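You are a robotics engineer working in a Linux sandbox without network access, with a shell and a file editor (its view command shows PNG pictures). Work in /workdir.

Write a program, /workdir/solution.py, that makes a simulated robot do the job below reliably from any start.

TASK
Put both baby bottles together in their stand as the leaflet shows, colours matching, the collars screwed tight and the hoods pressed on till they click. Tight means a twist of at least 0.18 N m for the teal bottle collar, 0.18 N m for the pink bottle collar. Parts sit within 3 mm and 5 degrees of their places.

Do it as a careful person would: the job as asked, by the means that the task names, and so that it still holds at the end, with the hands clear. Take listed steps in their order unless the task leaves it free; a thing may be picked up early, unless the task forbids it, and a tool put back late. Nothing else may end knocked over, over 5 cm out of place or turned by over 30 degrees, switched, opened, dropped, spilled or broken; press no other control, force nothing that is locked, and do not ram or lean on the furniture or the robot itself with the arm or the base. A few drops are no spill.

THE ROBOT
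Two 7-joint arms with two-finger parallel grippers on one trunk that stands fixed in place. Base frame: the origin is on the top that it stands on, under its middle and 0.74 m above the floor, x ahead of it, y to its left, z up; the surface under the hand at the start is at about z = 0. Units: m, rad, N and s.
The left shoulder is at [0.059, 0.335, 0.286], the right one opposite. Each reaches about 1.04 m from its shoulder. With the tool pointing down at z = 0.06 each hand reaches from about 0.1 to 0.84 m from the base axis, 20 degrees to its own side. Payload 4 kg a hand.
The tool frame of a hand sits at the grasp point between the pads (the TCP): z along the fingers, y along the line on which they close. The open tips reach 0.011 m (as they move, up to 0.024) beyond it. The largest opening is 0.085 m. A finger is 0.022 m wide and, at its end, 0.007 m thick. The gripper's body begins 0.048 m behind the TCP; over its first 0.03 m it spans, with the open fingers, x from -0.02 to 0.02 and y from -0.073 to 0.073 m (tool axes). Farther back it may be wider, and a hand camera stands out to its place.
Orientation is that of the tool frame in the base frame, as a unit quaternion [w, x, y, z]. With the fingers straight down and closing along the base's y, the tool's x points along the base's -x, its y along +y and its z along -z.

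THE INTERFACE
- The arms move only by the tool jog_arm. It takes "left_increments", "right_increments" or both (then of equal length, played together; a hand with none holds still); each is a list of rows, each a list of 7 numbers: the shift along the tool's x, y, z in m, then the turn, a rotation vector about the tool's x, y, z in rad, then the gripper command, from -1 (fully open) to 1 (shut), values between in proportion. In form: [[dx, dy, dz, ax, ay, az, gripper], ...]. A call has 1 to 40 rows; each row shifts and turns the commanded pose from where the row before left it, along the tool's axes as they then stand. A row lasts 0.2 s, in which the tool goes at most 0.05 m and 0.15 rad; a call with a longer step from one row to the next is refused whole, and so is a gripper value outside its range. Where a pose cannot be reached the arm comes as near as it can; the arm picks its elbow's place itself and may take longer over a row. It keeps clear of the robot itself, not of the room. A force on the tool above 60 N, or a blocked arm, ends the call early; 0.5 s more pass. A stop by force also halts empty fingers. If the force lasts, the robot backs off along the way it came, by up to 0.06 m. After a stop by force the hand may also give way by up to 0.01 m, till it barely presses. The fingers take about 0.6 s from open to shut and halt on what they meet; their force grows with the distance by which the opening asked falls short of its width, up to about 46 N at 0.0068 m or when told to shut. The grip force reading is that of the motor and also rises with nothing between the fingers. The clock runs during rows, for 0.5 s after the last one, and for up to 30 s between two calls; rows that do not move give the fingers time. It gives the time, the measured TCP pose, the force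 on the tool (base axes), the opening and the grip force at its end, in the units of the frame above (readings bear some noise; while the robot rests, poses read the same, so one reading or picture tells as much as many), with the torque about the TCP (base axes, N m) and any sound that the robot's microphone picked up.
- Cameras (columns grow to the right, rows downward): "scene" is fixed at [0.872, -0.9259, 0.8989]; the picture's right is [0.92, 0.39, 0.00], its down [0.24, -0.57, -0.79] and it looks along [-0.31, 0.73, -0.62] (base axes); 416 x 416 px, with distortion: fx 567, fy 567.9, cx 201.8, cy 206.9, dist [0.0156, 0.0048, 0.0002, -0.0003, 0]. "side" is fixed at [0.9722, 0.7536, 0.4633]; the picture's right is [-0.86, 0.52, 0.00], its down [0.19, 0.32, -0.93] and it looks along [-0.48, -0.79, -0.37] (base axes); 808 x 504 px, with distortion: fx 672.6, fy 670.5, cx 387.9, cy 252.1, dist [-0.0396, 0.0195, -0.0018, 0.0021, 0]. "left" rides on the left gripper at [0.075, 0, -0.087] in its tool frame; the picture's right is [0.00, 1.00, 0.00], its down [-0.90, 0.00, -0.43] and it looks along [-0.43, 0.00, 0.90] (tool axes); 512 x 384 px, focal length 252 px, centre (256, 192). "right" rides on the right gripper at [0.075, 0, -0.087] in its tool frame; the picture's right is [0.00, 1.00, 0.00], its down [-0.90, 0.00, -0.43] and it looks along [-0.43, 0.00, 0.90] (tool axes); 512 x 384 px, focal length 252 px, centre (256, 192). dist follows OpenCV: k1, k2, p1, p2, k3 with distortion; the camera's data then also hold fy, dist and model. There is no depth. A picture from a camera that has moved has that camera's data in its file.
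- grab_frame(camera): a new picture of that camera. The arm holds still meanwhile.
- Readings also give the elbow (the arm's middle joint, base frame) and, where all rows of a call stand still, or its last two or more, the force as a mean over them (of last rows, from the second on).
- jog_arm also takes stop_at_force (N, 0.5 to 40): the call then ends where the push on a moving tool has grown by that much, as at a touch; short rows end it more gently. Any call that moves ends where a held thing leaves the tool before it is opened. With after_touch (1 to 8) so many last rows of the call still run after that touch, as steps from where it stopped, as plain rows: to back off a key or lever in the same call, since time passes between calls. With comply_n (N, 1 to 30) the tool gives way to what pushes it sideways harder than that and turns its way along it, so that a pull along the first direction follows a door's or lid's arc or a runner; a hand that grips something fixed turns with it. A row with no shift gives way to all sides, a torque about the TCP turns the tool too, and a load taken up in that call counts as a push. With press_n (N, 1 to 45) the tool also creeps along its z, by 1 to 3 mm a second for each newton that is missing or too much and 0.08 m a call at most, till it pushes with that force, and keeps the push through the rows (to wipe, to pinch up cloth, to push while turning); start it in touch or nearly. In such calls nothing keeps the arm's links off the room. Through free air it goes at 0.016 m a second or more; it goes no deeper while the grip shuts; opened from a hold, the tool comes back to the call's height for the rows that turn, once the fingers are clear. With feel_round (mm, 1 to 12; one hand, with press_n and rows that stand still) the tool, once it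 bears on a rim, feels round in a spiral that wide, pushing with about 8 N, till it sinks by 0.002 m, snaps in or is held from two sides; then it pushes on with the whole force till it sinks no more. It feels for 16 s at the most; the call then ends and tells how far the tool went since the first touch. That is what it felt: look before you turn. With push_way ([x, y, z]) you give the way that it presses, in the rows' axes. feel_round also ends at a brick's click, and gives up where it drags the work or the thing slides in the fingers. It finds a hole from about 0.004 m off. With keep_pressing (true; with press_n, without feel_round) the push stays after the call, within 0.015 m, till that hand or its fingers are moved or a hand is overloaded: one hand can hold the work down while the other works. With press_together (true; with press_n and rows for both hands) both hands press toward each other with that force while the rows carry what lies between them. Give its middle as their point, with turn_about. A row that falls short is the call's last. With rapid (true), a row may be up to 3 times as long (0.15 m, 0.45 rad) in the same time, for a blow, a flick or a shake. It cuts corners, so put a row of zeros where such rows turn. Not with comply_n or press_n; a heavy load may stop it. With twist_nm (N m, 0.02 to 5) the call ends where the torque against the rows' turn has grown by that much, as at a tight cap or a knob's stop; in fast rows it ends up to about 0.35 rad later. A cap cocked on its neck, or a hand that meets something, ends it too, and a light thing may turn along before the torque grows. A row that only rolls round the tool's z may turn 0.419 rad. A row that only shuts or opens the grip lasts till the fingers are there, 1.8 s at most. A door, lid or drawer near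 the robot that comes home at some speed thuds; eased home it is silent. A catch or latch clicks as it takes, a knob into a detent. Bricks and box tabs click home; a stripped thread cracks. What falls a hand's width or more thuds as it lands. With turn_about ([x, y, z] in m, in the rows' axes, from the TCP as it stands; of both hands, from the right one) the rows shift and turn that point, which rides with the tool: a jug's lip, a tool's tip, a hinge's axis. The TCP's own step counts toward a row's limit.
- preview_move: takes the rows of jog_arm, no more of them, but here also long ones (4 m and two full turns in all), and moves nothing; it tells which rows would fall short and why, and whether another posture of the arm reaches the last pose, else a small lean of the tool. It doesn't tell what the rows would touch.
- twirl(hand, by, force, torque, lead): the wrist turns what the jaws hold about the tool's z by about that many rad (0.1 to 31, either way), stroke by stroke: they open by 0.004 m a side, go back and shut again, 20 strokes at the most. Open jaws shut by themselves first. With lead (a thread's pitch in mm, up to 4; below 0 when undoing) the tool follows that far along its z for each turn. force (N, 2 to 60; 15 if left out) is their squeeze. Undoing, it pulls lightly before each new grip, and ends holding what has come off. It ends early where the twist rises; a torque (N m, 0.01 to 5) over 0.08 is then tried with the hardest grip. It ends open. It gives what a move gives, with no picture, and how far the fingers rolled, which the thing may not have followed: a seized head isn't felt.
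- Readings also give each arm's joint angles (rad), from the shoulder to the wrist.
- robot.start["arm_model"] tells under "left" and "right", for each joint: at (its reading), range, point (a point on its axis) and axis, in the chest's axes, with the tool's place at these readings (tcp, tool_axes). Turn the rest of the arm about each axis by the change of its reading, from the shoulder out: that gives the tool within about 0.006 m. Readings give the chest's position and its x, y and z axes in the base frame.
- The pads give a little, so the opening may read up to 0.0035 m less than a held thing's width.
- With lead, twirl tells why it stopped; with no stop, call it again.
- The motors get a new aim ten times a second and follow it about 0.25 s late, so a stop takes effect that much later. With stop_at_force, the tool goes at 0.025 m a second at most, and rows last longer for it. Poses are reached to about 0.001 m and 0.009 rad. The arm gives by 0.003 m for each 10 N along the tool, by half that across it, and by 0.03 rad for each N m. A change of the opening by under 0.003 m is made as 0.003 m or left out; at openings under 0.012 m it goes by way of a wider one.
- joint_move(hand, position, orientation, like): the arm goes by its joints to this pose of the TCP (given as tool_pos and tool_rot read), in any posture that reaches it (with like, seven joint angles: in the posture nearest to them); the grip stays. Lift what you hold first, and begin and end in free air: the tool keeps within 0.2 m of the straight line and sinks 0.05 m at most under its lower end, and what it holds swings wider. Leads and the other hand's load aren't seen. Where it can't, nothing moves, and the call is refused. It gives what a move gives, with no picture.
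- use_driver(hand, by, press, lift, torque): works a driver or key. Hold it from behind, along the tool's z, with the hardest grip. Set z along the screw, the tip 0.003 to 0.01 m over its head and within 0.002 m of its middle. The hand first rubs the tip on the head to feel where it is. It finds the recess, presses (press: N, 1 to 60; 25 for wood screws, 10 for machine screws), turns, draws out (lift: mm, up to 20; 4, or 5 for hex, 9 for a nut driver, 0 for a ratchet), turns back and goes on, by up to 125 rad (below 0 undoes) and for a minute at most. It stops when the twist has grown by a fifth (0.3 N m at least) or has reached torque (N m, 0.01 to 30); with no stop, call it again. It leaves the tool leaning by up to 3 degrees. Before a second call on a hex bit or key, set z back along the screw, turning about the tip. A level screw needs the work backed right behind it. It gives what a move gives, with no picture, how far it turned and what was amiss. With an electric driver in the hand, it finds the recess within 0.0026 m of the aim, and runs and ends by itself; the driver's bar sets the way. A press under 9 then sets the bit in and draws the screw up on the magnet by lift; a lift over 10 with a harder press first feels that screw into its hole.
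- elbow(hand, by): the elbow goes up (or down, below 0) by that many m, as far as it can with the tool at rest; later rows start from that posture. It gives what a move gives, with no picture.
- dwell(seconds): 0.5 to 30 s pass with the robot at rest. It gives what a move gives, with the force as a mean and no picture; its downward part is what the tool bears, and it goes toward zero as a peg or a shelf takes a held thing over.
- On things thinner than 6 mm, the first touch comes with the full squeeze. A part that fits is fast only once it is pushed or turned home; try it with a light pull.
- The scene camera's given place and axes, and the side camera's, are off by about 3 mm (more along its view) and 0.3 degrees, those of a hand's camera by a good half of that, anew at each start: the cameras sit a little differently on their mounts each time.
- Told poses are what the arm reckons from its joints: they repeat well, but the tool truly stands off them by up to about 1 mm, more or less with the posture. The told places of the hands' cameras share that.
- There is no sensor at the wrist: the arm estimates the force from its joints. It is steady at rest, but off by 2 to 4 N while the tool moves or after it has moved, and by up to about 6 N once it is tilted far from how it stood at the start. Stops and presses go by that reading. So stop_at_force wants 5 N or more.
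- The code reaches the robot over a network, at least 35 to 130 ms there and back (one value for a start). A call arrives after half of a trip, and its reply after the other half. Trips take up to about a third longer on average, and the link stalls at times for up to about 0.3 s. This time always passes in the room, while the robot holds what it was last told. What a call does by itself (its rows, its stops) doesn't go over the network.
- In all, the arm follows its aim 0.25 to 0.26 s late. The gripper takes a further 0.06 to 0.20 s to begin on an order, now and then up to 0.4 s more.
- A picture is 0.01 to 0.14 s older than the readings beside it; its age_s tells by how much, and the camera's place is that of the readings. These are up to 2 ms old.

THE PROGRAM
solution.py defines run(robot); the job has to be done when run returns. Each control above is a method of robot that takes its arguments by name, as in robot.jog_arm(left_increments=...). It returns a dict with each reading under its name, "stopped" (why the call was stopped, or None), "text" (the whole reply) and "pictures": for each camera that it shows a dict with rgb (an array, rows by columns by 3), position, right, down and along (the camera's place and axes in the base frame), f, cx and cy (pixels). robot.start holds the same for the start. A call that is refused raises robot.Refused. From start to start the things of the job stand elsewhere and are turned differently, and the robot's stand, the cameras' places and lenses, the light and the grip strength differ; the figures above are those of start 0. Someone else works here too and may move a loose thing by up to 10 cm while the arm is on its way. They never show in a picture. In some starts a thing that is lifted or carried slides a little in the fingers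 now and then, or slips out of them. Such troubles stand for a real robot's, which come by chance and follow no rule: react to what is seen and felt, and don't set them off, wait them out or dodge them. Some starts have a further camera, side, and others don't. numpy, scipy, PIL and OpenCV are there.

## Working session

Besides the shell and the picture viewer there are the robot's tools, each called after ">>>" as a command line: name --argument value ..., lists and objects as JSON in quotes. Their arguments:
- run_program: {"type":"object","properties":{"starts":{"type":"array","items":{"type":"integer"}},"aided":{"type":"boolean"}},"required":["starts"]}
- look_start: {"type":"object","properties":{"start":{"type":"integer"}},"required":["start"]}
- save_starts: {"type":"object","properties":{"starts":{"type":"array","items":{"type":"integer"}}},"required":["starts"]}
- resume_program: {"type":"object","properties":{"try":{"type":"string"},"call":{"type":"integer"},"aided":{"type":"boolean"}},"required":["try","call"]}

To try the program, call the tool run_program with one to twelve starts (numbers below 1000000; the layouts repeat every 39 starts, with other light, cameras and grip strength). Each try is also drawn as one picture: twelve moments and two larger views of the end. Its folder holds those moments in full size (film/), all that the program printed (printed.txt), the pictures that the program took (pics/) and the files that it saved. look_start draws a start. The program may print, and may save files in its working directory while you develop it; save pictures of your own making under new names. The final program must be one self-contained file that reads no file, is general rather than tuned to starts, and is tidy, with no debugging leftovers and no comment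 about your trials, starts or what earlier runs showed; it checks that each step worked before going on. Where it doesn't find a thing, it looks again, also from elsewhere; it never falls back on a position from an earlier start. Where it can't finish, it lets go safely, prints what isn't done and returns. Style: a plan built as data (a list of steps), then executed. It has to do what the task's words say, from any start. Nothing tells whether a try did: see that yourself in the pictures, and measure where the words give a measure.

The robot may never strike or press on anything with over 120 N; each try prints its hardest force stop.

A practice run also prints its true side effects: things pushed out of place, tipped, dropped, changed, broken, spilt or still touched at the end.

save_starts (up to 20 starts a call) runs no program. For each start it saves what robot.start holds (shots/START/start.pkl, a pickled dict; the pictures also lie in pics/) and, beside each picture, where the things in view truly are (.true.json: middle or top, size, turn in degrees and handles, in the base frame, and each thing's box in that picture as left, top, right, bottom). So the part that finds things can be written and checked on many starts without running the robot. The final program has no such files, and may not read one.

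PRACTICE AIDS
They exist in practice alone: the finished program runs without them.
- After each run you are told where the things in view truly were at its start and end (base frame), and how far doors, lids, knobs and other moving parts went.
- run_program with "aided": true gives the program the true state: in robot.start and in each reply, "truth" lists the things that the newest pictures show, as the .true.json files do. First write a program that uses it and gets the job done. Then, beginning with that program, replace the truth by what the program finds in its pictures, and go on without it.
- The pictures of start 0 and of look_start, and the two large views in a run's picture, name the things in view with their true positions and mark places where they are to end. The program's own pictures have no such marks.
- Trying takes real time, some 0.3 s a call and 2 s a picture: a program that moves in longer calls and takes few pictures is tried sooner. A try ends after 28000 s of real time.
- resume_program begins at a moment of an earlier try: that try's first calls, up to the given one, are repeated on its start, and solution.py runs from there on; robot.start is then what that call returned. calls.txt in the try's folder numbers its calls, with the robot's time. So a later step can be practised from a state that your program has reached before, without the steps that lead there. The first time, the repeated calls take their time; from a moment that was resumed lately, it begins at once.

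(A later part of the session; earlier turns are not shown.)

```bash
cd /workdir && cat src/h_planner.py
```

```text
# ---------------------------------------------------------------- planning moves

CAMERA = frame((0.075, 0, -0.087), np.array([(0, 1, 0), (-0.9, 0, -0.43), (-0.43, 0, 0.9)]).T)
FIELD = np.array([1.0, 0.75])
SAFE_FLOOR = 0.115
STANDOFF, LIFT, PARTING = 0.055, 0.075, 0.14
PLAY = 0.02
SLANTS = np.radians([0, 12, -12, 24, -24, 36, -36, 46, -46, 56, -56])
STEEP_SLANTS = np.radians(np.arange(60, 301, 15))
YAWS = np.radians(np.arange(0, 360, 15))
HANDOVER_COST = 1.3
MEETING_SPOTS = np.array(list(product((0.42, 0.5, 0.58), (-0.18, 0, 0.18), (0.2, 0.27))))
# Ways to straddle a part: the play between it and the open fingers, an offset, and a cost.
STRADDLES = ((PLAY, 0, 0), (0.012, 0, 0.3), (PLAY, 0.007, 0.4), (PLAY, -0.007, 0.4),
             (0.012, 0.004, 0.7), (0.012, -0.004, 0.7), (0.007, 0, 0.9))


@dataclass(eq=False)
class Hold:
    """A tool's pose in a part's frame, the part's width there, and a cost."""
    pose: np.ndarray
    girth: float
    cost: float


@dataclass
class Move:
    """Where an arm is to work, how it holds the part there, and the path to near it."""
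    arm: Arm
    pose: np.ndarray
    hold: Hold = None
    opening: float = FULL_OPENING
    path: list = None


def cheapest_first(options):
    """The choices out of (cost, choice) pairs that have a finite cost, in order of it."""
    return [choice for cost, choice in sorted(options, key=lambda pair: pair[0]) if cost < np.inf]


def spun(pose, yaw):
    return pose @ frame(rotation=turn(UP * yaw))


def hold_at(part, height, slant, tip, girth, cost):
    """A hold with a point of the pads, given from their tip, on the part's axis; if it fits."""
    pose = tool_pose(UP * height, 0, [0, slant, 0]) @ frame(np.subtract(tip, UP * reach(girth)))
    palm = carry(part.pose @ pose, lattice(finger_slabs(0)[-1], 0.01))
    return [Hold(pose, girth, cost)] if part.gap(palm).min() > 0.002 else []


def top_holds(part):
    """Holds from which a part can be stood up; the pads' lower corner keeps its height."""
    grip = GRIPS[part.kind]
    for (rank, tips), slant in product(enumerate(grip.tips), SLANTS):
        sine, cosine = np.sin(slant), np.cos(slant)
        aside, back = 0.006 * sine, 0.003 + 0.009 * sine ** 2
        height = tips + (0.011 - abs(aside)) * abs(sine) + back * cosine
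        yield from hold_at(part, height, slant, (aside, 0, back), grip.width,
                           0.15 * rank + 0.3 * bool(slant) + slant ** 2)


def side_holds(part):
    """Holds from the side or from below, after which a part has to change hands."""
    for (rank, (height, girth)), slant in product(enumerate(GRIPS[part.kind].waists), STEEP_SLANTS):
        for depth, cost in ((0.008, 0), (0.004, 0.2)):
            yield from hold_at(part, height, slant, (0, 0, depth), girth, 0.15 * rank + cost)


def upright_tool(seat, foot, yaw):
    """The tool's pose that stands a part, held at seat, upright on a given foot."""
    lean = swing(tool_pose(foot, yaw)[:3, :3] @ seat[:3, 2], UP)
    pose = tool_pose(foot, yaw, lean)
    return shifted(pose, -pose[:3, :3] @ seat[:3, 3])


def easy_yaw(arm, point):
    """The yaw that leaves the wrist's last joint near the middle of its range."""
    x, y, _ = point - arm.shoulder
    return np.arctan2(y, x) + np.pi


def strain(arm, pose, most_lean=1.25):
    """A cost for an awkward tool pose; endless where the wrist is out of the arm's range."""
    stretch = np.linalg.norm(backed(pose, 0.31)[:3, 3] - arm.shoulder)
    if not 0.27 < stretch < 0.715 or -pose[2, 2] < np.cos(most_lean):
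        return np.inf
    yaw, lean = yaw_and_lean(pose)
    nearby = np.linalg.norm((arm.pose - pose)[:2, 3]) < 0.16
    turns = np.abs(wrapped(yaw - np.array([easy_yaw(arm, pose[:3, 3]), arm.yaw])))
    return turns @ [0.1, 0.15 * nearby] + lean @ lean + 10 * max(stretch - 0.68, 0)


def aimed(point, ray, distance, rotation):
    """A tool pose whose camera has a point at a distance along a ray, given in the tool's axes."""
    return frame(point - rotation @ (CAMERA[:3, 3] + unit(ray) * distance), rotation)


def sight_margin(pose, balls, point):
    """The angle by which a hand's camera sees a point clear of its fingers, load and borders."""
    ray = unit(carry(inverse(pose @ CAMERA), point))
    near = carry(inverse(CAMERA), balls[balls[:, 2] > -0.06, :3])
    nearest = np.arccos((near @ ray / np.linalg.norm(near, axis=1)).max())
    return min(nearest, *(np.arctan(FIELD) - np.arctan2(np.abs(ray[:2]), ray[2])))


def swept(pose, girth, distance):
    """Points of a hand that opens from a part and draws back."""
    stages = [(girth, 0)] + [(girth + PLAY, back) for back in np.linspace(0, distance, 4)]
    return np.vstack([carry(backed(pose, back), hand_balls(width)[:, :3]) for width, back in stages])


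class Planner:
    """Finds tool poses and paths that an arm can reach and that are clear of the scene."""

    def __init__(self, rig, scene):
        self.rig, self.scene = rig, scene

    @staticmethod
    def balls(arm):
        """Balls that cover a hand and its load, in the tool's frame."""
        if not arm.load:
            return hand_balls(max(arm.width, arm.asked))
        points = carry(arm.seat, np.vstack(arm.load.solids)[::3])
        return np.vstack([hand_balls(arm.width), np.c_[points, np.full(len(points), 0.002)]])

    def gap(self, points, arm=None, without=None):
        """How far points are from the scene and, if they are an arm's, from the other arm."""
        gaps = self.scene.gap(points, without)
        if arm is None:
            return gaps
        other = self.rig.other(arm)
        hand = carry(other.pose, [(0.02, 0, z) for z in (-0.24, -0.17, -0.1, -0.03)])
        balls = np.vstack([other.chain.link_balls(other.joints), np.c_[hand, np.full(4, 0.09)]])
        distances = cdist(points.reshape(-1, 3), balls[:, :3]) - balls[:, 3]
        return np.minimum(gaps, distances.min(axis=1).reshape(gaps.shape))

    def room(self, poses, balls, arm=None, without=None):
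        """The least room that balls in the tool's frame have in any of some poses."""
        points = np.array([carry(pose, balls[:, :3]) for pose in poses])
        return (self.gap(points, arm, without) - balls[:, 3]).min()

    def room_in_clutter(self, poses, balls):
        points = np.array([carry(pose, balls[:, :3]) for pose in poses])
        return (self.scene.clutter_gap(points) - balls[:, 3]).min()

    def crowding(self, poses, balls, without):
        """A cost for working close to things, to clutter or to the boards; endless in touch."""
        if self.room(poses[:1], balls[::4], without=without) < -0.002:
            return np.inf
        room, clutter = self.room(poses, balls, without=without), self.room_in_clutter(poses, balls)
        low = max(BOARD_TOP + 0.003 - carry(poses[0], balls[:, :3])[:, 2].min(), 0)
        return (np.inf if room < -0.002 else
                40 * max(0.012 - room, 0) + np.clip(80 * (0.008 - clutter), 0, 1.5) + 30 * low)

    def can_follow(self, arm, path):
        trail = arm.chain.follow(arm.joints, path)
        if trail is None:
            return False
        links = np.vstack([arm.chain.link_balls(joints)[3:] for joints in trail[::2] + trail[-1:]])
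        return self.gap(links[:, :3], arm).min() > FAR - 1e-6

    @staticmethod
    def waypoints(arm, goal, balls):
        """Ways to a goal: straight, over the top of things, or by a place near the shoulder."""
        def raised(pose, floor):
            return shifted(pose, UP * max(floor - carry(pose, balls[:, :3])[:, 2].min(), 0))

        start = arm.pose
        step = inverse(start) @ goal
        if np.linalg.norm(step[:3, 3]) < 0.12 and np.trace(step[:3, :3]) > 2.9:
            yield [start], [goal]
        for floor in (SAFE_FLOOR, 0.18, 0.29):
            yield [start, raised(start, floor)], [raised(goal, floor), goal]
        for floor, end, ends in product((0.18, 0.29), (start, goal), (SAFE_FLOOR, 0.0)):
            spot = arm.shoulder + 0.42 * unit((end[:3, 3] - arm.shoulder) * [1, 1, 0])
            hubs = [raised(tool_pose(spot * [1, 1, 0], yaw_and_lean(pose)[0]), floor)
                    for pose in (start, goal)]
            yield [start, raised(start, ends), hubs[0]], [hubs[1], raised(goal, ends), goal]

    def route(self, arm, goal, onward=()):
        """A clear path to a goal, after which the arm can go onward; or None."""
        balls, ends = self.balls(arm), [arm.pose, goal]
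        wanted = min(0.015, self.room(ends, balls, arm) - 0.002)
        wanted_in_clutter = min(0.005, self.room_in_clutter(ends, balls) - 0.005)
        for outward, inward in self.waypoints(arm, goal, balls):
            for across in sorted((glide(outward[-1], inward[0], n) for n in (0, 1, -1)), key=len):
                path = through(outward) + across + through(inward)
                if (self.can_follow(arm, path + list(onward))
                        and self.room(path, balls, arm) > wanted
                        and self.room_in_clutter(path, balls) > wanted_in_clutter):
                    return path
        return None

    def first_route(self, arm, goals):
        """A path to the first of some goals that is clear and within reach; or None."""
        balls = self.balls(arm)
        for goal in goals:
            if strain(arm, goal) < np.inf and self.room([goal], balls, arm) > 0.012:
                path = self.route(arm, goal)
                if path:
                    return path
        return None

    def reach_any(self, arm, goals, purpose):
        path = self.first_route(arm, goals)
        if not path:
            raise Setback(f"the {arm.side} arm has no way to {purpose}")
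        return path

    def viewpoint(self, arm, point, yaw, side):
        """A path to where the camera sees a point from one side, past the fingers."""
        outward, points = unit(np.cross(-UP, point - arm.shoulder)), self.balls(arm)[:, :3]
        goals = [aimed(point, (-0.15, 0.42 * side, 1), distance,
                       tool_pose(point, yaw + turned, outward * lean)[:3, :3])
                 for lean, turned, distance in product((0, 0.4, -0.4, 0.7),
                                                       (0, 0.8, -0.8, 1.6, -1.6, np.pi),
                                                       (0.2, 0.24, 0.28, 0.33, 0.4))]
        high = [goal for goal in goals if carry(goal, points)[:, 2].min() > SAFE_FLOOR]
        return self.reach_any(arm, high, "look")

    def vantage(self, arm, point):
        """A path to where the camera sees the other hand's load from the side; or None."""
        ray, closing, options = (-0.16, 0, 1), self.rig.other(arm).pose[:3, 1], []
        bearings = np.linspace(-1.2, 1.2, 7)
        for bearing, yaw, distance in product(bearings, YAWS[::3], (0.26, 0.32, 0.39)):
            sight = unit([np.sin(bearing), -np.cos(bearing) * arm.outward, -0.62])
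            upright = tool_pose(point, yaw)[:3, :3]
            goal = aimed(point, ray, distance, turn(swing(upright @ ray, sight)) @ upright)
            cost = strain(arm, goal) + 0.3 * abs(bearing) - 1.5 * abs(sight @ closing) + 6 * distance
            options.append((cost, goal))
        return self.first_route(arm, cheapest_first(options))

    def threshold(self, arm, pose, top):
        """A path to where a part hangs beside its place, with the top of its stack in view."""
        seat, balls, options = SEATS[arm.load.kind], self.balls(arm), []
        hover = shifted(pose, UP * (max(seat.clear, SAFE_FLOOR) - seat.home))
        for spoke, distance, rise in product(SPOKES[::2], (0.085, 0.11), (0, 0.03)):
            goal = shifted(hover, spoke * distance + UP * rise)
            cost = (self.scene.hazard(arm.load.middle_at(goal @ arm.seat)) + strain(arm, goal)
                    + 8 * max(0.22 - sight_margin(goal, balls, top), 0)
                    + 3 * (np.linalg.norm((goal - arm.pose)[:3, 3]) + distance + rise))
            options.append((cost, goal))
        return self.reach_any(arm, cheapest_first(options), "come near the stand")

    def parking(self, arm):
        spots = [np.array([ahead, 0.46 * arm.outward, 0.34]) for ahead in (0.44, 0.3)]
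        goals = [tool_pose(spot, easy_yaw(arm, spot) + yaw)
                 for spot, yaw in product(spots, (0, 1, -1, 2, -2, np.pi))]
        return self.reach_any(arm, goals, "stand back")

    def grasp(self, part, arms):
        """The best grasp of a part from which it can get to its place."""
        options, onward_costs = [], {}
        holds = [(hold, 0) for hold in top_holds(part)]
        holds += [(hold, HANDOVER_COST) for hold in side_holds(part)]
        for (hold, extra), yaw, (rank, arm) in product(holds, YAWS, enumerate(arms)):
            pose = spun(part.pose, yaw) @ hold.pose
            cost = hold.cost + extra + 0.6 * rank + strain(arm, pose)
            for play, offset, worse in STRADDLES if cost < np.inf else ():
                move = Move(arm, shifted(pose, pose[:3, 1] * offset), hold, hold.girth + play)
                options.append((cost + worse, len(options), "crowding", extra, move))
        heapq.heapify(options)
        while options and options[0][0] < np.inf:
            cost, index, pending, extra, move = heapq.heappop(options)
            arm, pose, hold = move.arm, move.pose, move.hold
            if pending == "crowding":
                cost += self.grasp_crowding(part, move)
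                heapq.heappush(options, (cost, index, "sequel", extra, move))
            elif pending == "sequel":
                if (arm, hold) not in onward_costs:
                    onward_costs[arm, hold] = self.sequel_cost(arm, part, hold)
                heapq.heappush(options, (cost - extra + onward_costs[arm, hold], index, "", 0, move))
            else:
                start = backed(pose, STANDOFF)
                move.path = self.route(arm, start, through([start, pose, shifted(pose, UP * LIFT)]))
                if move.path:
                    return move
        raise Setback(f"there is no way to take the {part.name}")

    def grasp_crowding(self, part, move):
        pose, wide = move.pose, hand_balls(move.opening)
        if carry(pose, wide[:, :3])[:, 2].min() < min(part.lowest_at(part.pose), BOARD_TOP) + 0.002:
            return np.inf
        cost = self.crowding([pose] + glide(pose, backed(pose, STANDOFF), stride=0.02), wide, part)
        blocked = cost == np.inf or self.room([pose], hand_balls(move.hold.girth), without=part) < -0.002
        return np.inf if blocked else cost

    def sequel_cost(self, arm, part, hold):
        """What it takes to get a part to its place once it is held like this."""
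        seat = inverse(hold.pose)
        if self.placements(arm, part, seat, self.scene.place_of(part)):
            return 0
        return HANDOVER_COST if any(self.handovers(arm, part, hold)) else np.inf

    def lift(self, arm):
        """A path up for a part just gripped; a lying one first comes clear of what it touches."""
        balls, best = self.balls(arm), (-np.inf, None)
        lying = abs(arm.load.pose[2, 2]) < 0.8
        for shift in [np.zeros(3)] + list(SPOKES[::3] * 0.02 + UP * 0.006) * bool(lying):
            aside = shifted(arm.pose, shift + UP * 0.004)
            path = glide(aside, shifted(aside, UP * LIFT), stride=0.02)
            merit = min(self.room([aside] + path, balls), 0.004) - 0.05 * np.linalg.norm(shift)
            best = max(best, (merit, [aside] + path), key=lambda option: option[0])
        return best[1]

    def placements(self, arm, part, seat, place):
        """Tool poses that stand a part in a place with room to let go, the best first."""
        wide, options = hand_balls(GRIPS[part.kind].width + PLAY), []
        rise = UP * (SEATS[part.kind].clear - SEATS[part.kind].home)
        for yaw in YAWS if -seat[2, 2] > np.cos(max(SLANTS) + 0.15) else ():
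            pose = upright_tool(seat, place[:3, 3], yaw)
            cost = max(strain(arm, pose), strain(arm, shifted(pose, rise)))
            if cost < np.inf:
                poses = [pose, shifted(pose, rise / 2), backed(pose, 0.03)]
                options.append((cost + self.crowding(poses, wide, part), pose))
        return cheapest_first(options)

    def placement(self, arm, place):
        """How to bring a held part to a place, with a path to where it hangs clear; or None."""
        seat = SEATS[arm.load.kind]
        for pose in self.placements(arm, arm.load, arm.seat, place):
            start = shifted(pose, UP * (seat.clear - seat.home))
            path = self.route(arm, start, through([start, pose, backed(pose, STANDOFF)]))
            if path:
                return Move(arm, pose, path=path)
        return None

    def approach(self, arm, pose):
        """A path to where a hand can go straight on to a part that the other one holds."""
        start = backed(pose, PARTING)
        return self.route(arm, start, glide(start, pose))

    def handovers(self, giver, part, hold):
        """Pairs of a pose in which to offer a part, and the hold that the other hand takes."""
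        taker, place = self.rig.other(giver), self.scene.place_of(part)
        giving = cKDTree(swept(hold.pose, hold.girth, 0.06))
        for top in sorted(top_holds(part), key=lambda top: top.cost):
            takes = [Hold(spun(np.eye(4), yaw) @ top.pose, top.girth, top.cost) for yaw in YAWS]
            rooms = [min(giving.query(swept(take.pose, take.girth, 0.06),
                                      distance_upper_bound=0.02)[0].min(), 0.02) for take in takes]
            if max(rooms) > 0.009 and self.placements(taker, part, inverse(top.pose), place):
                takes = [take for take, room in zip(takes, rooms) if room > max(rooms) - 0.001]
                yield from islice(self.meetings(giver, part, hold, takes), 16)

    def meetings(self, giver, part, hold, takes):
        """Poses in mid-air where both arms are at ease with a part between them."""
        taker, middle = self.rig.other(giver), carry(inverse(hold.pose), UP * part.height / 2)
        spots = [(self.scene.hazard(spot) + 2 * spot[2] + np.linalg.norm(spot - part.middle), spot)
                 for spot in MEETING_SPOTS]
        for spot in cheapest_first(spots):
            options = []
            for lean, yaw, take in product((0, 0.4, 0.8, 1.2, 1.5), YAWS, takes):
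                pose = tool_pose((0, 0, 0), yaw, [-lean * giver.outward, 0, 0])
                pose = shifted(pose, spot - carry(pose, middle))
                other = pose @ inverse(hold.pose) @ take.pose
                if other[1, 2] * giver.outward > -0.1:
                    cost = strain(giver, pose, 1.6) + strain(taker, other, 1.6)
                    options.append((cost, (pose, other, take)))
            for pose, other, take in cheapest_first(options)[:3]:
                points = np.vstack([swept(pose, hold.girth, PARTING),
                                    swept(other, take.girth, PARTING)])[::3]
                if points[:, 2].min() > SAFE_FLOOR and self.scene.gap(points, part).min() > 0.025:
                    yield pose, take
```

```bash
cd /workdir && cat src/i_eyes.py src/j_job.py
```

```text
# ---------------------------------------------------------------- looking

# Stations of the survey: how far ahead, how far to the arm's own side, and the tool's yaw.
SURVEYS = (
    ((0.42, 0.24, 0.0), (0.60, 0.24, 0.0), (0.55, 0.24, 1.6), (0.54, 0.24, 3.1), (0.36, 0.24, 3.1)),
    ((0.30, 0.36, 3.1), (0.45, 0.42, 4.2), (0.62, 0.36, 3.1), (0.62, 0.18, 1.6), (0.36, 0.18, 1.6)),
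)
SURVEY_HEIGHT = 0.33
SEARCH_ORDER = ("collar", "hood", "bottle", "vent", "nipple")
HELD_FAST = (0.0005, 0.0005, 0.0005, 0.005, 0.005, 0.005)
HELD_LOOSELY = (0.005, 0.0006, 0.006, 0.03, 0.2, 0.03)
# Ways in which a held part may have moved: down its axis, across the pads, and turned.
SLIDES = list(product((0, 0.008, 0.016, 0.026, 0.038), (0, 0.007, -0.007), (0, 0.3, -0.3)))
IN_STAND = (0.002, 0.002, 0.0005, 0.02, 0.02, 0.02)


class Eyes:
    """The hand cameras, and what they tell about the scene."""

    def __init__(self, rig, scene, planner):
        self.rig, self.scene, self.planner = rig, scene, planner
        self.mounts, self.balances = {arm.side: np.zeros(6) for arm in rig.arms}, {}

    def photograph(self, arm):
        picture = self.rig.robot.grab_frame(camera=arm.side)["pictures"][arm.side]
        view = View(picture, arm.side, arm.pose, arm.width).remount(self.mounts[arm.side])
        return view.develop(self.balances[arm.side]) if self.balances else view

    def look(self, arm):
        """A new view of the table, with any part in the fingers masked out."""
        view = self.photograph(arm)
        if arm.load:
            view.hide(arm.load.solids, arm.load.pose)
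        return view

    def inspect_load(self, arm, point):
        """Measure a held part with both cameras; returns their views of what is round a point."""
        part, watcher = arm.load, self.rig.other(arm)
        hand = finger_slabs(arm.width) + wrist_slabs()
        path, sidelong = self.planner.vantage(watcher, (part.middle + point) / 2), []
        if path:
            watcher.move(path)
            sidelong.append(self.photograph(watcher))
        for view in sidelong:
            side = carry(inverse(arm.pose), view.camera[:3, 3])[1]
            view.hide([slab for slab in hand if slab[:, 1].mean() * side > -1e-6], arm.pose)
        views = sidelong + [self.photograph(arm)]
        self.measure_load(arm, views)
        for view in sidelong:
            view.hide(hand, arm.pose)
        for view in views:
            view.hide(part.solids, part.pose)
        return views

    @staticmethod
    def measure_load(arm, views):
        """Notice whether a held part gives to the pads, and whether it has slid between them."""
        part, tool, axes = arm.load, arm.pose, arm.pose[:3, :3]

        def as_held(factor):
            part.squash(factor)
            return fit(part, part.pose, views, HELD_FAST, spans=(4, 3, 3), axes=axes).support

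        unmoved = as_held(max((1.0, min(arm.width / arm.girth, 1.0)), key=as_held))
        best = Fit(part.pose, 0, 0)
        for down, across, angle in SLIDES:
            if best.support < 0.75 and down < 0.6 * part.height:
                start = frame((across, 0, 0), turn((0, angle, 0))) @ arm.seat @ frame(-UP * down)
                found = fit(part, tool @ start, views, HELD_LOOSELY, axes=axes)
                best = max(best, found, key=lambda found: found.support)
        ends = np.array([UP * 0.0, UP * part.height])
        moved = np.linalg.norm(carry(best.pose, ends) - carry(part.pose, ends), axis=1).max()
        if moved > 0.003 and best.support > max(unmoved + 0.15, 0.35):
            part.pose, arm.seat = best.pose, inverse(tool) @ best.pose

    def look_round(self, arm, point, yaw):
        """Views of a point from both sides, the nearer side first."""
        across = tool_pose(point, yaw)[:3, 1] @ (point - arm.pose[:3, 3])
        views = []
        for side in (1, -1) if across > 0 else (-1, 1):
            arm.move(self.planner.viewpoint(arm, point, yaw, side))
            views.append(self.look(arm))
        return views

    def sweep(self, stations):
        """Views of the whole table, taken with both arms."""
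        views = []
        for ahead, aside, yaw in stations:
            paths = {}
            for arm in self.rig.arms:
                goals = [tool_pose((ahead, aside * arm.outward, SURVEY_HEIGHT + rise),
                                   (yaw + turned) * arm.outward)
                         for turned, rise in product((0, 0.5, -0.5, 1.5, -1.5), (0, 0.08))]
                paths[arm] = self.planner.reach_any(arm, goals, "survey the table")
            self.rig.move(paths)
            views += [self.look(arm) for arm in self.rig.arms]
        return views

    def survey(self):
        """Find everything, and settle the cameras' colours and mounts on the way."""
        scene, views = self.scene, []
        things = [scene.leaflet, scene.stand] + [scene.parts[kind, hue]
                                                 for kind in SEARCH_ORDER for hue in HUES]
        for stations in SURVEYS:
            views += self.sweep(stations)
            for side in self.mounts:
                own = [view for view in views if view.side == side]
                self.balances[side] = Balance(own)
                for view in own:
                    view.develop(self.balances[side])
            volume = Volume(views)
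            for thing in things:
                if thing.pose is None:
                    self.search(thing, volume)
            if all(thing.pose is not None for thing in things):
                break
        scene.holders.clear()
        scene.sort_twins()
        self.calibrate(views, [thing for thing in things if thing.pose is not None])
        scene.map_clutter(views)

    def calibrate(self, views, things):
        marks = [thing for thing in things if thing is not self.scene.leaflet]
        for _ in range(2):
            for side in self.mounts:
                own = [view for view in views if view.side == side]
                spreads = [grounded(thing, thing.pose)[1] for thing in marks]
                self.mounts[side] = mount_error(own, marks, spreads)
                for view in own:
                    view.remount(self.mounts[side])
            for thing in things:
                self.scene.put(thing, rest(thing, thing.pose, views, self.scene.located()).pose)

    def search(self, thing, volume, fallen=False):
        """Look for a thing on the table; a fallen one may also have landed on something."""
        scene = self.scene
        if scene.leaflet.pose is not None and not volume.forgetful:
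            volume.forget(scene.leaflet.gap(volume.cells) < 0.008)
        perches = np.ones_like(volume.seen[:1], bool)
        if fallen and thing.solids:
            perches = np.vstack([perches, np.abs(scene.gap(volume.cells[1:], thing)) < 0.02])
        found = search(thing, volume, scene.located() + scene.ghosts, perches)
        if found:
            scene.put(thing, found.pose)
        return bool(found)

    def find(self, arm, thing):
        """Look for a lost thing round where it was last seen, then all over the table."""
        scene = self.scene
        spot = thing.middle_at(scene.place_of(thing) if thing.pose is None else thing.pose)
        views = [view for yaw in easy_yaw(arm, spot) + np.array([-0.8, 0.8])
                 for view in self.look_round(arm, spot * [1, 1, 0] + UP * 0.1, yaw)]
        if thing.solids and self.is_seated(thing, views):
            return
        volume = Volume(views, spot[:2] - 0.2, spot[:2] + 0.2, 0.17)
        for missing in [thing] + self.review(views):
            self.search(missing, volume, fallen=True)
        for stations in SURVEYS:
            if thing.state == "lost":
                views += self.sweep(stations)
                self.search(thing, Volume(views))
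        if thing.state == "lost":
            raise Setback(f"the {thing.name} is nowhere to be seen")

    def review(self, views):
        """Fit anew the loose parts that most of some views show; returns those that have gone."""
        gone = []
        for part in self.scene.located():
            if part.state == "loose" and sum(in_view(view, part, part.pose) for view in views) > 2:
                found = rest(part, part.pose, views, self.scene.located())
                if found.support < 0.3:
                    part.state = "lost"
                    gone.append(part)
                else:
                    self.scene.put(part, found.pose)
        return gone

    def confirm(self, thing, views):
        """Fit a loose thing anew; it counts as lost unless the newest view shows it there."""
        others = self.scene.located()
        found = rest(thing, thing.pose, views, others)
        newest = fit(thing, found.pose, views[-1:], RESTING, others, spans=(3,))
        if min(found.support, newest.support) < 0.3:
            thing.state = "lost"
            raise Setback(f"the {thing.name} isn't where it was")
        self.scene.put(thing, found.pose)

    def sight_stack(self, hue, views):
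        """Where the top of a stack, or its empty hole, is: as an offset from its due place."""
        scene = self.scene
        self.confirm(scene.stand, views)
        stack = scene.stack(hue)
        if not stack:
            return np.zeros(3)
        found = fit(stack[0], stack[0].pose, views, IN_STAND, scene.located(), riders=stack[1:])
        top = stack[-1].middle
        return (carry(found.pose @ inverse(stack[0].pose), top) - top) * [1, 1, 0]

    def is_seated(self, part, views):
        """Whether a part is seen to sit in its place; if not, it counts as loose or lost."""
        place, last = self.scene.place_of(part), part.pose
        part.pose, part.state = place, "seated"
        found = fit(part, place, views, FREE, self.scene.located())
        x, y, z = part.middle_at(found.pose) - part.middle
        if found.support < 0.3 or found.points < 25:
            part.pose, part.state = last, "lost"
        elif np.hypot(x, y) > 0.007 or abs(z) > 0.005 or found.pose[2, 2] < np.cos(0.17):
            part.pose, part.state = last, "lost"
        return part.state == "seated"
# ---------------------------------------------------------------- the job

ATTEMPTS = 10
SCREW_GRIP_HEIGHT = 0.0365
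COLLAR_CROWN = 0.047
MOST_STROKES = 7
SCREW_PRESS = 32
SCREW_STROKE = 4.4
TIGHT_TWIST = 0.22


@dataclass(frozen=True)
class Step:
    """One thing to do to one part, and the state that the part is in once it is done."""
    action: str
    kind: str
    hue: str
    outcome: str

    def __str__(self):
        return f"{self.action.replace('_', ' ')} the {self.hue} {self.kind}"


PUTTING_IN = [("set_in", "set"), ("check", "seated")]
LEAFLET = (
    ("bottle", PUTTING_IN),
    ("vent", PUTTING_IN),
    ("nipple", PUTTING_IN),
    ("collar", PUTTING_IN + [("screw_tight", "fastened")]),
    ("hood", PUTTING_IN + [("press_on", "fastened")]),
)
PLAN = [Step(action, kind, hue, outcome)
        for kind, actions in LEAFLET for hue in HUES for action, outcome in actions]


class Worker:
    """Carries out the steps of the plan."""

    def __init__(self, robot):
        self.rig, self.scene = Rig(robot), Scene()
        self.planner = Planner(self.rig, self.scene)
        self.eyes = Eyes(self.rig, self.scene, self.planner)
        self.origins = {}

    def arms_for(self, point):
        return sorted(self.rig.arms, key=lambda arm: np.linalg.norm(point - arm.shoulder))

    def engage(self, arm):
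        """Get the other arm out of this one's way."""
        other = self.rig.other(arm)
        if other.pose[1, 3] * other.outward < 0.44 or other.pose[2, 3] < 0.3:
            other.move(self.planner.parking(other))
            other.square_up()
        return arm

    def set_in(self, part):
        if part.state != "held":
            self.empty_hands()
        if part.pose is None or part.state == "lost":
            last = self.scene.place_of(part) if part.pose is None else part.pose
            self.eyes.find(self.engage(self.arms_for(last[:3, 3])[0]), part)
        if part.state == "loose":
            self.pick_up(part)
        for arm in [arm for arm in self.rig.arms if arm.load]:
            if not self.planner.placement(self.engage(arm), self.scene.place_of(part)):
                arm = self.engage(self.hand_over(arm))
            self.set_down(arm, part)

    def check(self, part):
        arm = min(self.rig.arms, key=lambda arm: np.linalg.norm(arm.pose[:3, 3] - part.middle))
        views = self.eyes.look_round(self.engage(arm), part.middle, arm.yaw)
        if not self.eyes.is_seated(part, views):
            raise Setback(f"the {part.name} doesn't sit in its place")

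    def pick_up(self, part):
        eyes, arms = self.eyes, self.arms_for(part.middle)
        self.engage(arms[0])
        move = self.planner.grasp(part, arms)
        arm = self.engage(move.arm)
        arm.asked = FULL_OPENING
        views = eyes.look_round(arm, part.middle, yaw_and_lean(move.pose)[0])
        eyes.confirm(part, views)

        move, before = self.planner.grasp(part, [arm]), part.pose
        arm.asked = move.opening
        arm.move(move.path)
        eyes.confirm(part, views + [eyes.look(arm)])
        sway = turn(swing(before[:3, 2], part.pose[:3, 2]))
        pose = frame(part.middle, sway) @ frame(-part.middle_at(before)) @ move.pose
        self.origins.setdefault(part, part.pose)
        self.close_on(arm, part, pose, move.hold)
        arm.move(self.planner.lift(arm))

    def close_on(self, arm, part, pose, hold):
        """Bring the open fingers round a part, and grip it."""
        arm.move(glide(arm.pose, backed(pose, STANDOFF)))
        if arm.feel_towards(pose, stride=0.005) > 0.003:
            tips = [(0, side * (arm.width / 2 + 0.005), reach(arm.width)) for side in (1, -1)]
            self.scene.bumps += [(x, y, 0.008, z) for x, y, z in carry(arm.pose, tips)]
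            raise Setback(f"the fingers met something beside the {part.name}")
        if not arm.grip(part, hold.girth):
            raise Setback(f"the fingers met no {part.name}")
        miss = inverse(arm.pose) @ pose
        miss[1, 3] = 0
        arm.take(part, miss @ inverse(hold.pose))

    def hand_over(self, giver):
        """Pass a part to the other hand, which takes it from above."""
        part, taker, planner = giver.load, self.rig.other(giver), self.planner
        for pose, hold in planner.handovers(giver, part, Hold(inverse(giver.seat), giver.girth, 0)):
            path = planner.route(giver, pose, glide(pose, backed(pose, PARTING)))
            if path and planner.approach(taker, pose @ giver.seat @ hold.pose):
                break
        else:
            raise Setback(f"there is no way to hand the {part.name} over")
        giver.move(path)
        seat = giver.seat
        self.eyes.inspect_load(giver, part.middle)
        if giver.seat is not seat:
            raise Setback(f"the {part.name} has slid in the fingers")
        path = planner.approach(taker, part.pose @ hold.pose)
        if not path:
            raise Setback(f"the {taker.side} arm has no way to the {part.name}")
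        taker.asked = hold.girth + PLAY
        taker.move(path)
        self.close_on(taker, part, part.pose @ hold.pose, hold)
        giver.load = None
        self.draw_back(giver, PARTING)
        return taker

    def set_down(self, arm, part):
        scene, eyes, seat = self.scene, self.eyes, SEATS[part.kind]
        place = scene.place_of(part)
        top = place[:3, 3] + UP * (seat.clear - seat.home - 0.015)
        arm.move(self.planner.threshold(arm, self.way_to(arm, place).pose, top))
        offset = eyes.sight_stack(part.hue, eyes.inspect_load(arm, top))
        hover = self.lower_onto(self.engage(arm), shifted(scene.place_of(part), offset))
        if seat.release < part.pose[2, 3] < seat.clear - 0.01:
            arm.feel_round()
        if part.pose[2, 3] > seat.release:
            arm.move(glide(arm.pose, hover))
            raise Setback(f"the {part.name} doesn't go in")
        arm.unload("set").pose = scene.place_of(part)
        self.draw_back(arm, STANDOFF)

    def empty_hands(self):
        """Stand any held part where it was first taken from."""
        for arm in [arm for arm in self.rig.arms if arm.load]:
            part, origin = arm.load, self.origins[arm.load]
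            foot = origin[:3, 3] if part.kind == "vent" else part.middle_at(origin) * [1, 1, 0]
            self.lower_onto(self.engage(arm), standing(foot))
            self.scene.put(arm.unload("loose"), part.pose)
            self.draw_back(arm, STANDOFF)

    def way_to(self, arm, place):
        move = self.planner.placement(arm, place)
        if not move:
            raise Setback(f"there is no way to set the {arm.load.name} down")
        return move

    def lower_onto(self, arm, place):
        """Lower a held part onto a place till it touches; returns the tool's pose above it."""
        move, seat = self.way_to(arm, place), SEATS[arm.load.kind]
        arm.move(move.path)
        pose = upright_tool(arm.seat, place[:3, 3], yaw_and_lean(move.pose)[0])
        hover = shifted(pose, UP * (seat.clear - seat.home))
        arm.move(glide(arm.pose, hover))
        arm.feel_towards(shifted(pose, -UP * 0.003), stride=0.003)
        return hover

    @staticmethod
    def draw_back(arm, distance):
        arm.open_to(arm.girth + PLAY)
        arm.move(glide(arm.pose, backed(arm.pose, distance), stride=0.02))

    def stack_top(self, part):
        """The arm that is to work on a seated part, and the point on its axis at its foot."""
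        self.empty_hands()
        arm = self.engage(self.arms_for(part.middle)[0])
        views = self.eyes.look_round(arm, part.middle, easy_yaw(arm, part.middle))
        offset = self.eyes.sight_stack(part.hue, views)
        return arm, self.scene.place_of(part)[:3, 3] + offset

    def hover_over(self, arm, point, height):
        """Bring the upright tool over a point; returns its pose at that point."""
        goals = [tool_pose(point + UP * height, arm.yaw + yaw) for yaw in (0, 1, -1, 2, -2, np.pi)]
        arm.move(self.planner.reach_any(arm, goals, "reach over the stand"))
        return tool_pose(point, arm.yaw)

    def screw_tight(self, collar):
        """Turn the collar while pressing on it, so that the bottle stays put till it is tight."""
        arm, foot = self.stack_top(collar)
        arm.asked, press = GRIPS["collar"].width + PLAY, SCREW_PRESS
        spot = self.hover_over(arm, foot + UP * (SCREW_GRIP_HEIGHT + 0.001), 0.06)[:3, 3]
        for _ in range(MOST_STROKES):
            way = np.sign(arm.chain.forward(arm.joints)[2][6] @ arm.pose[:3, 2])
            arm.move(rolled(arm.pose, -way * arm.joints[6] - SCREW_STROKE / 2, 0.17))
            self.grip_crown(arm, tool_pose(spot, arm.yaw))
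            spot[2], sunk, twist = self.stroke(arm, press)
            arm.move(glide(arm.pose, tool_pose(spot + UP * 0.025, arm.yaw)))
            if sunk < 0.0006 and spot[2] < TIGHT_COLLAR + SCREW_GRIP_HEIGHT + 0.003:
                if twist > TIGHT_TWIST:
                    collar.state = "fastened"
                    collar.pose = self.scene.place_of(collar)
                    break
                press = min(press + 5, 42)
        arm.move(glide(arm.pose, backed(arm.pose, 0.045)))
        if collar.state != "fastened":
            raise Setback(f"the {collar.name} doesn't come tight")

    @staticmethod
    def grip_crown(arm, pose):
        """Grip the narrow top of a collar, with the fingertips just over its shoulder."""
        for _ in range(5):
            arm.move(glide(arm.pose, backed(pose, 0.01)))
            arm.feel_towards(pose)
            arm.open_to(COLLAR_CROWN - 0.009)
            gripping = arm.is_gripping()
            if gripping and abs(arm.width - COLLAR_CROWN) < 0.004:
                return
            too_low = arm.width > COLLAR_CROWN
            arm.open_to(GRIPS["collar"].width + PLAY)
            pose = backed(pose, 0.002 if too_low else -0.003)
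        raise Setback("the fingers missed the collar")

    @staticmethod
    def stroke(arm, press):
        """One turn of the wrist; returns the height reached, its late descent, and the twist."""
        twists, heights = [], []
        for _ in range(4):
            arm.press(rolled(arm.pose, SCREW_STROKE / 4, 0.11), press)
            twists.append(arm.reading("wrist_torque")[2])
            heights.append(arm.pose[2, 3])
        arm.ease_off()
        arm.open_to(GRIPS["collar"].width + PLAY)
        twist = np.mean(twists[1:]) - arm.reading("wrist_torque")[2]
        return heights[-1] + 0.001, heights[0] - heights[-1], twist

    def press_on(self, hood):
        """Press the hood's crown with shut fingertips till it clicks."""
        arm, foot = self.stack_top(hood)
        arm.asked = 0.0
        pose = self.hover_over(arm, foot + UP * (hood.height + reach(0.0)), 0.03)
        arm.feel_towards(backed(pose, -0.005), stride=0.003)
        for force in (20, 30, 38, 45):
            arm.press([arm.pose] * 8, force)
            if "snap" in self.rig.reply["text"]:
                hood.state = "fastened"
                break
        arm.ease_off()
        arm.move(glide(arm.pose, backed(pose, 0.03)))
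        arm.asked = FULL_OPENING
        if hood.state != "fastened":
            hood.state = "set"
            raise Setback(f"the {hood.name} didn't click")

    def recover(self):
        """After a setback, doubt what sits loosely near a hand, and draw low hands back up."""
        for hue, arm in product(HUES, self.rig.arms):
            for part in self.scene.stack(hue)[-1:]:
                if part.state == "seated" and np.linalg.norm(arm.pose[:3, 3] - part.middle) < 0.15:
                    part.state = "set"
        for arm in self.rig.arms:
            with suppress(Setback):
                arm.play([arm.pose])
            if not arm.load:
                arm.open_to(max(arm.width + 0.01, 0.06))
            if arm.pose[2, 3] < 0.22:
                clear = backed(arm.pose, 0.0 if arm.load else 0.04)
                arm.play(glide(arm.pose, clear, stride=0.02) + glide(clear, shifted(clear, UP * 0.06)))

    def attempt(self, action, *arguments):
        """Try something, and recover if it fails; returns whether it worked."""
        try:
            action(*arguments)
            return True
        except Setback as setback:
            print(f"setback: {setback}")
            with suppress(Setback):
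                self.recover()
            return False

    def take(self, step):
        stand = self.scene.stand
        if stand.state == "lost":
            self.eyes.find(self.engage(self.arms_for(stand.middle)[0]), stand)
        getattr(self, step.action)(self.scene.parts[step.kind, step.hue])

    def open_steps(self, plan):
        return [step for step in plan
                if not self.scene.parts[step.kind, step.hue].has_reached(step.outcome)]

    def carry_out(self, plan):
        """Always take the first open step; give a bottle up when a step of it keeps failing."""
        failures = Counter()
        while steps := self.open_steps(plan):
            step = steps[0]
            failures[step] += not self.attempt(self.take, step)
            if failures[step] == ATTEMPTS:
                plan = [other for other in plan if other.hue != step.hue]


def run(robot):
    worker = Worker(robot)
    if any(worker.attempt(worker.eyes.survey) for _ in range(3)):
        worker.carry_out(PLAN)
    any(worker.attempt(worker.empty_hands) for _ in range(3))
    for arm in worker.rig.arms:
        worker.attempt(worker.engage, arm)
    left = [str(step) for step in worker.open_steps(PLAN)]
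    print("not done: " + "; ".join(left) if left else "done: both bottles are put together")
```

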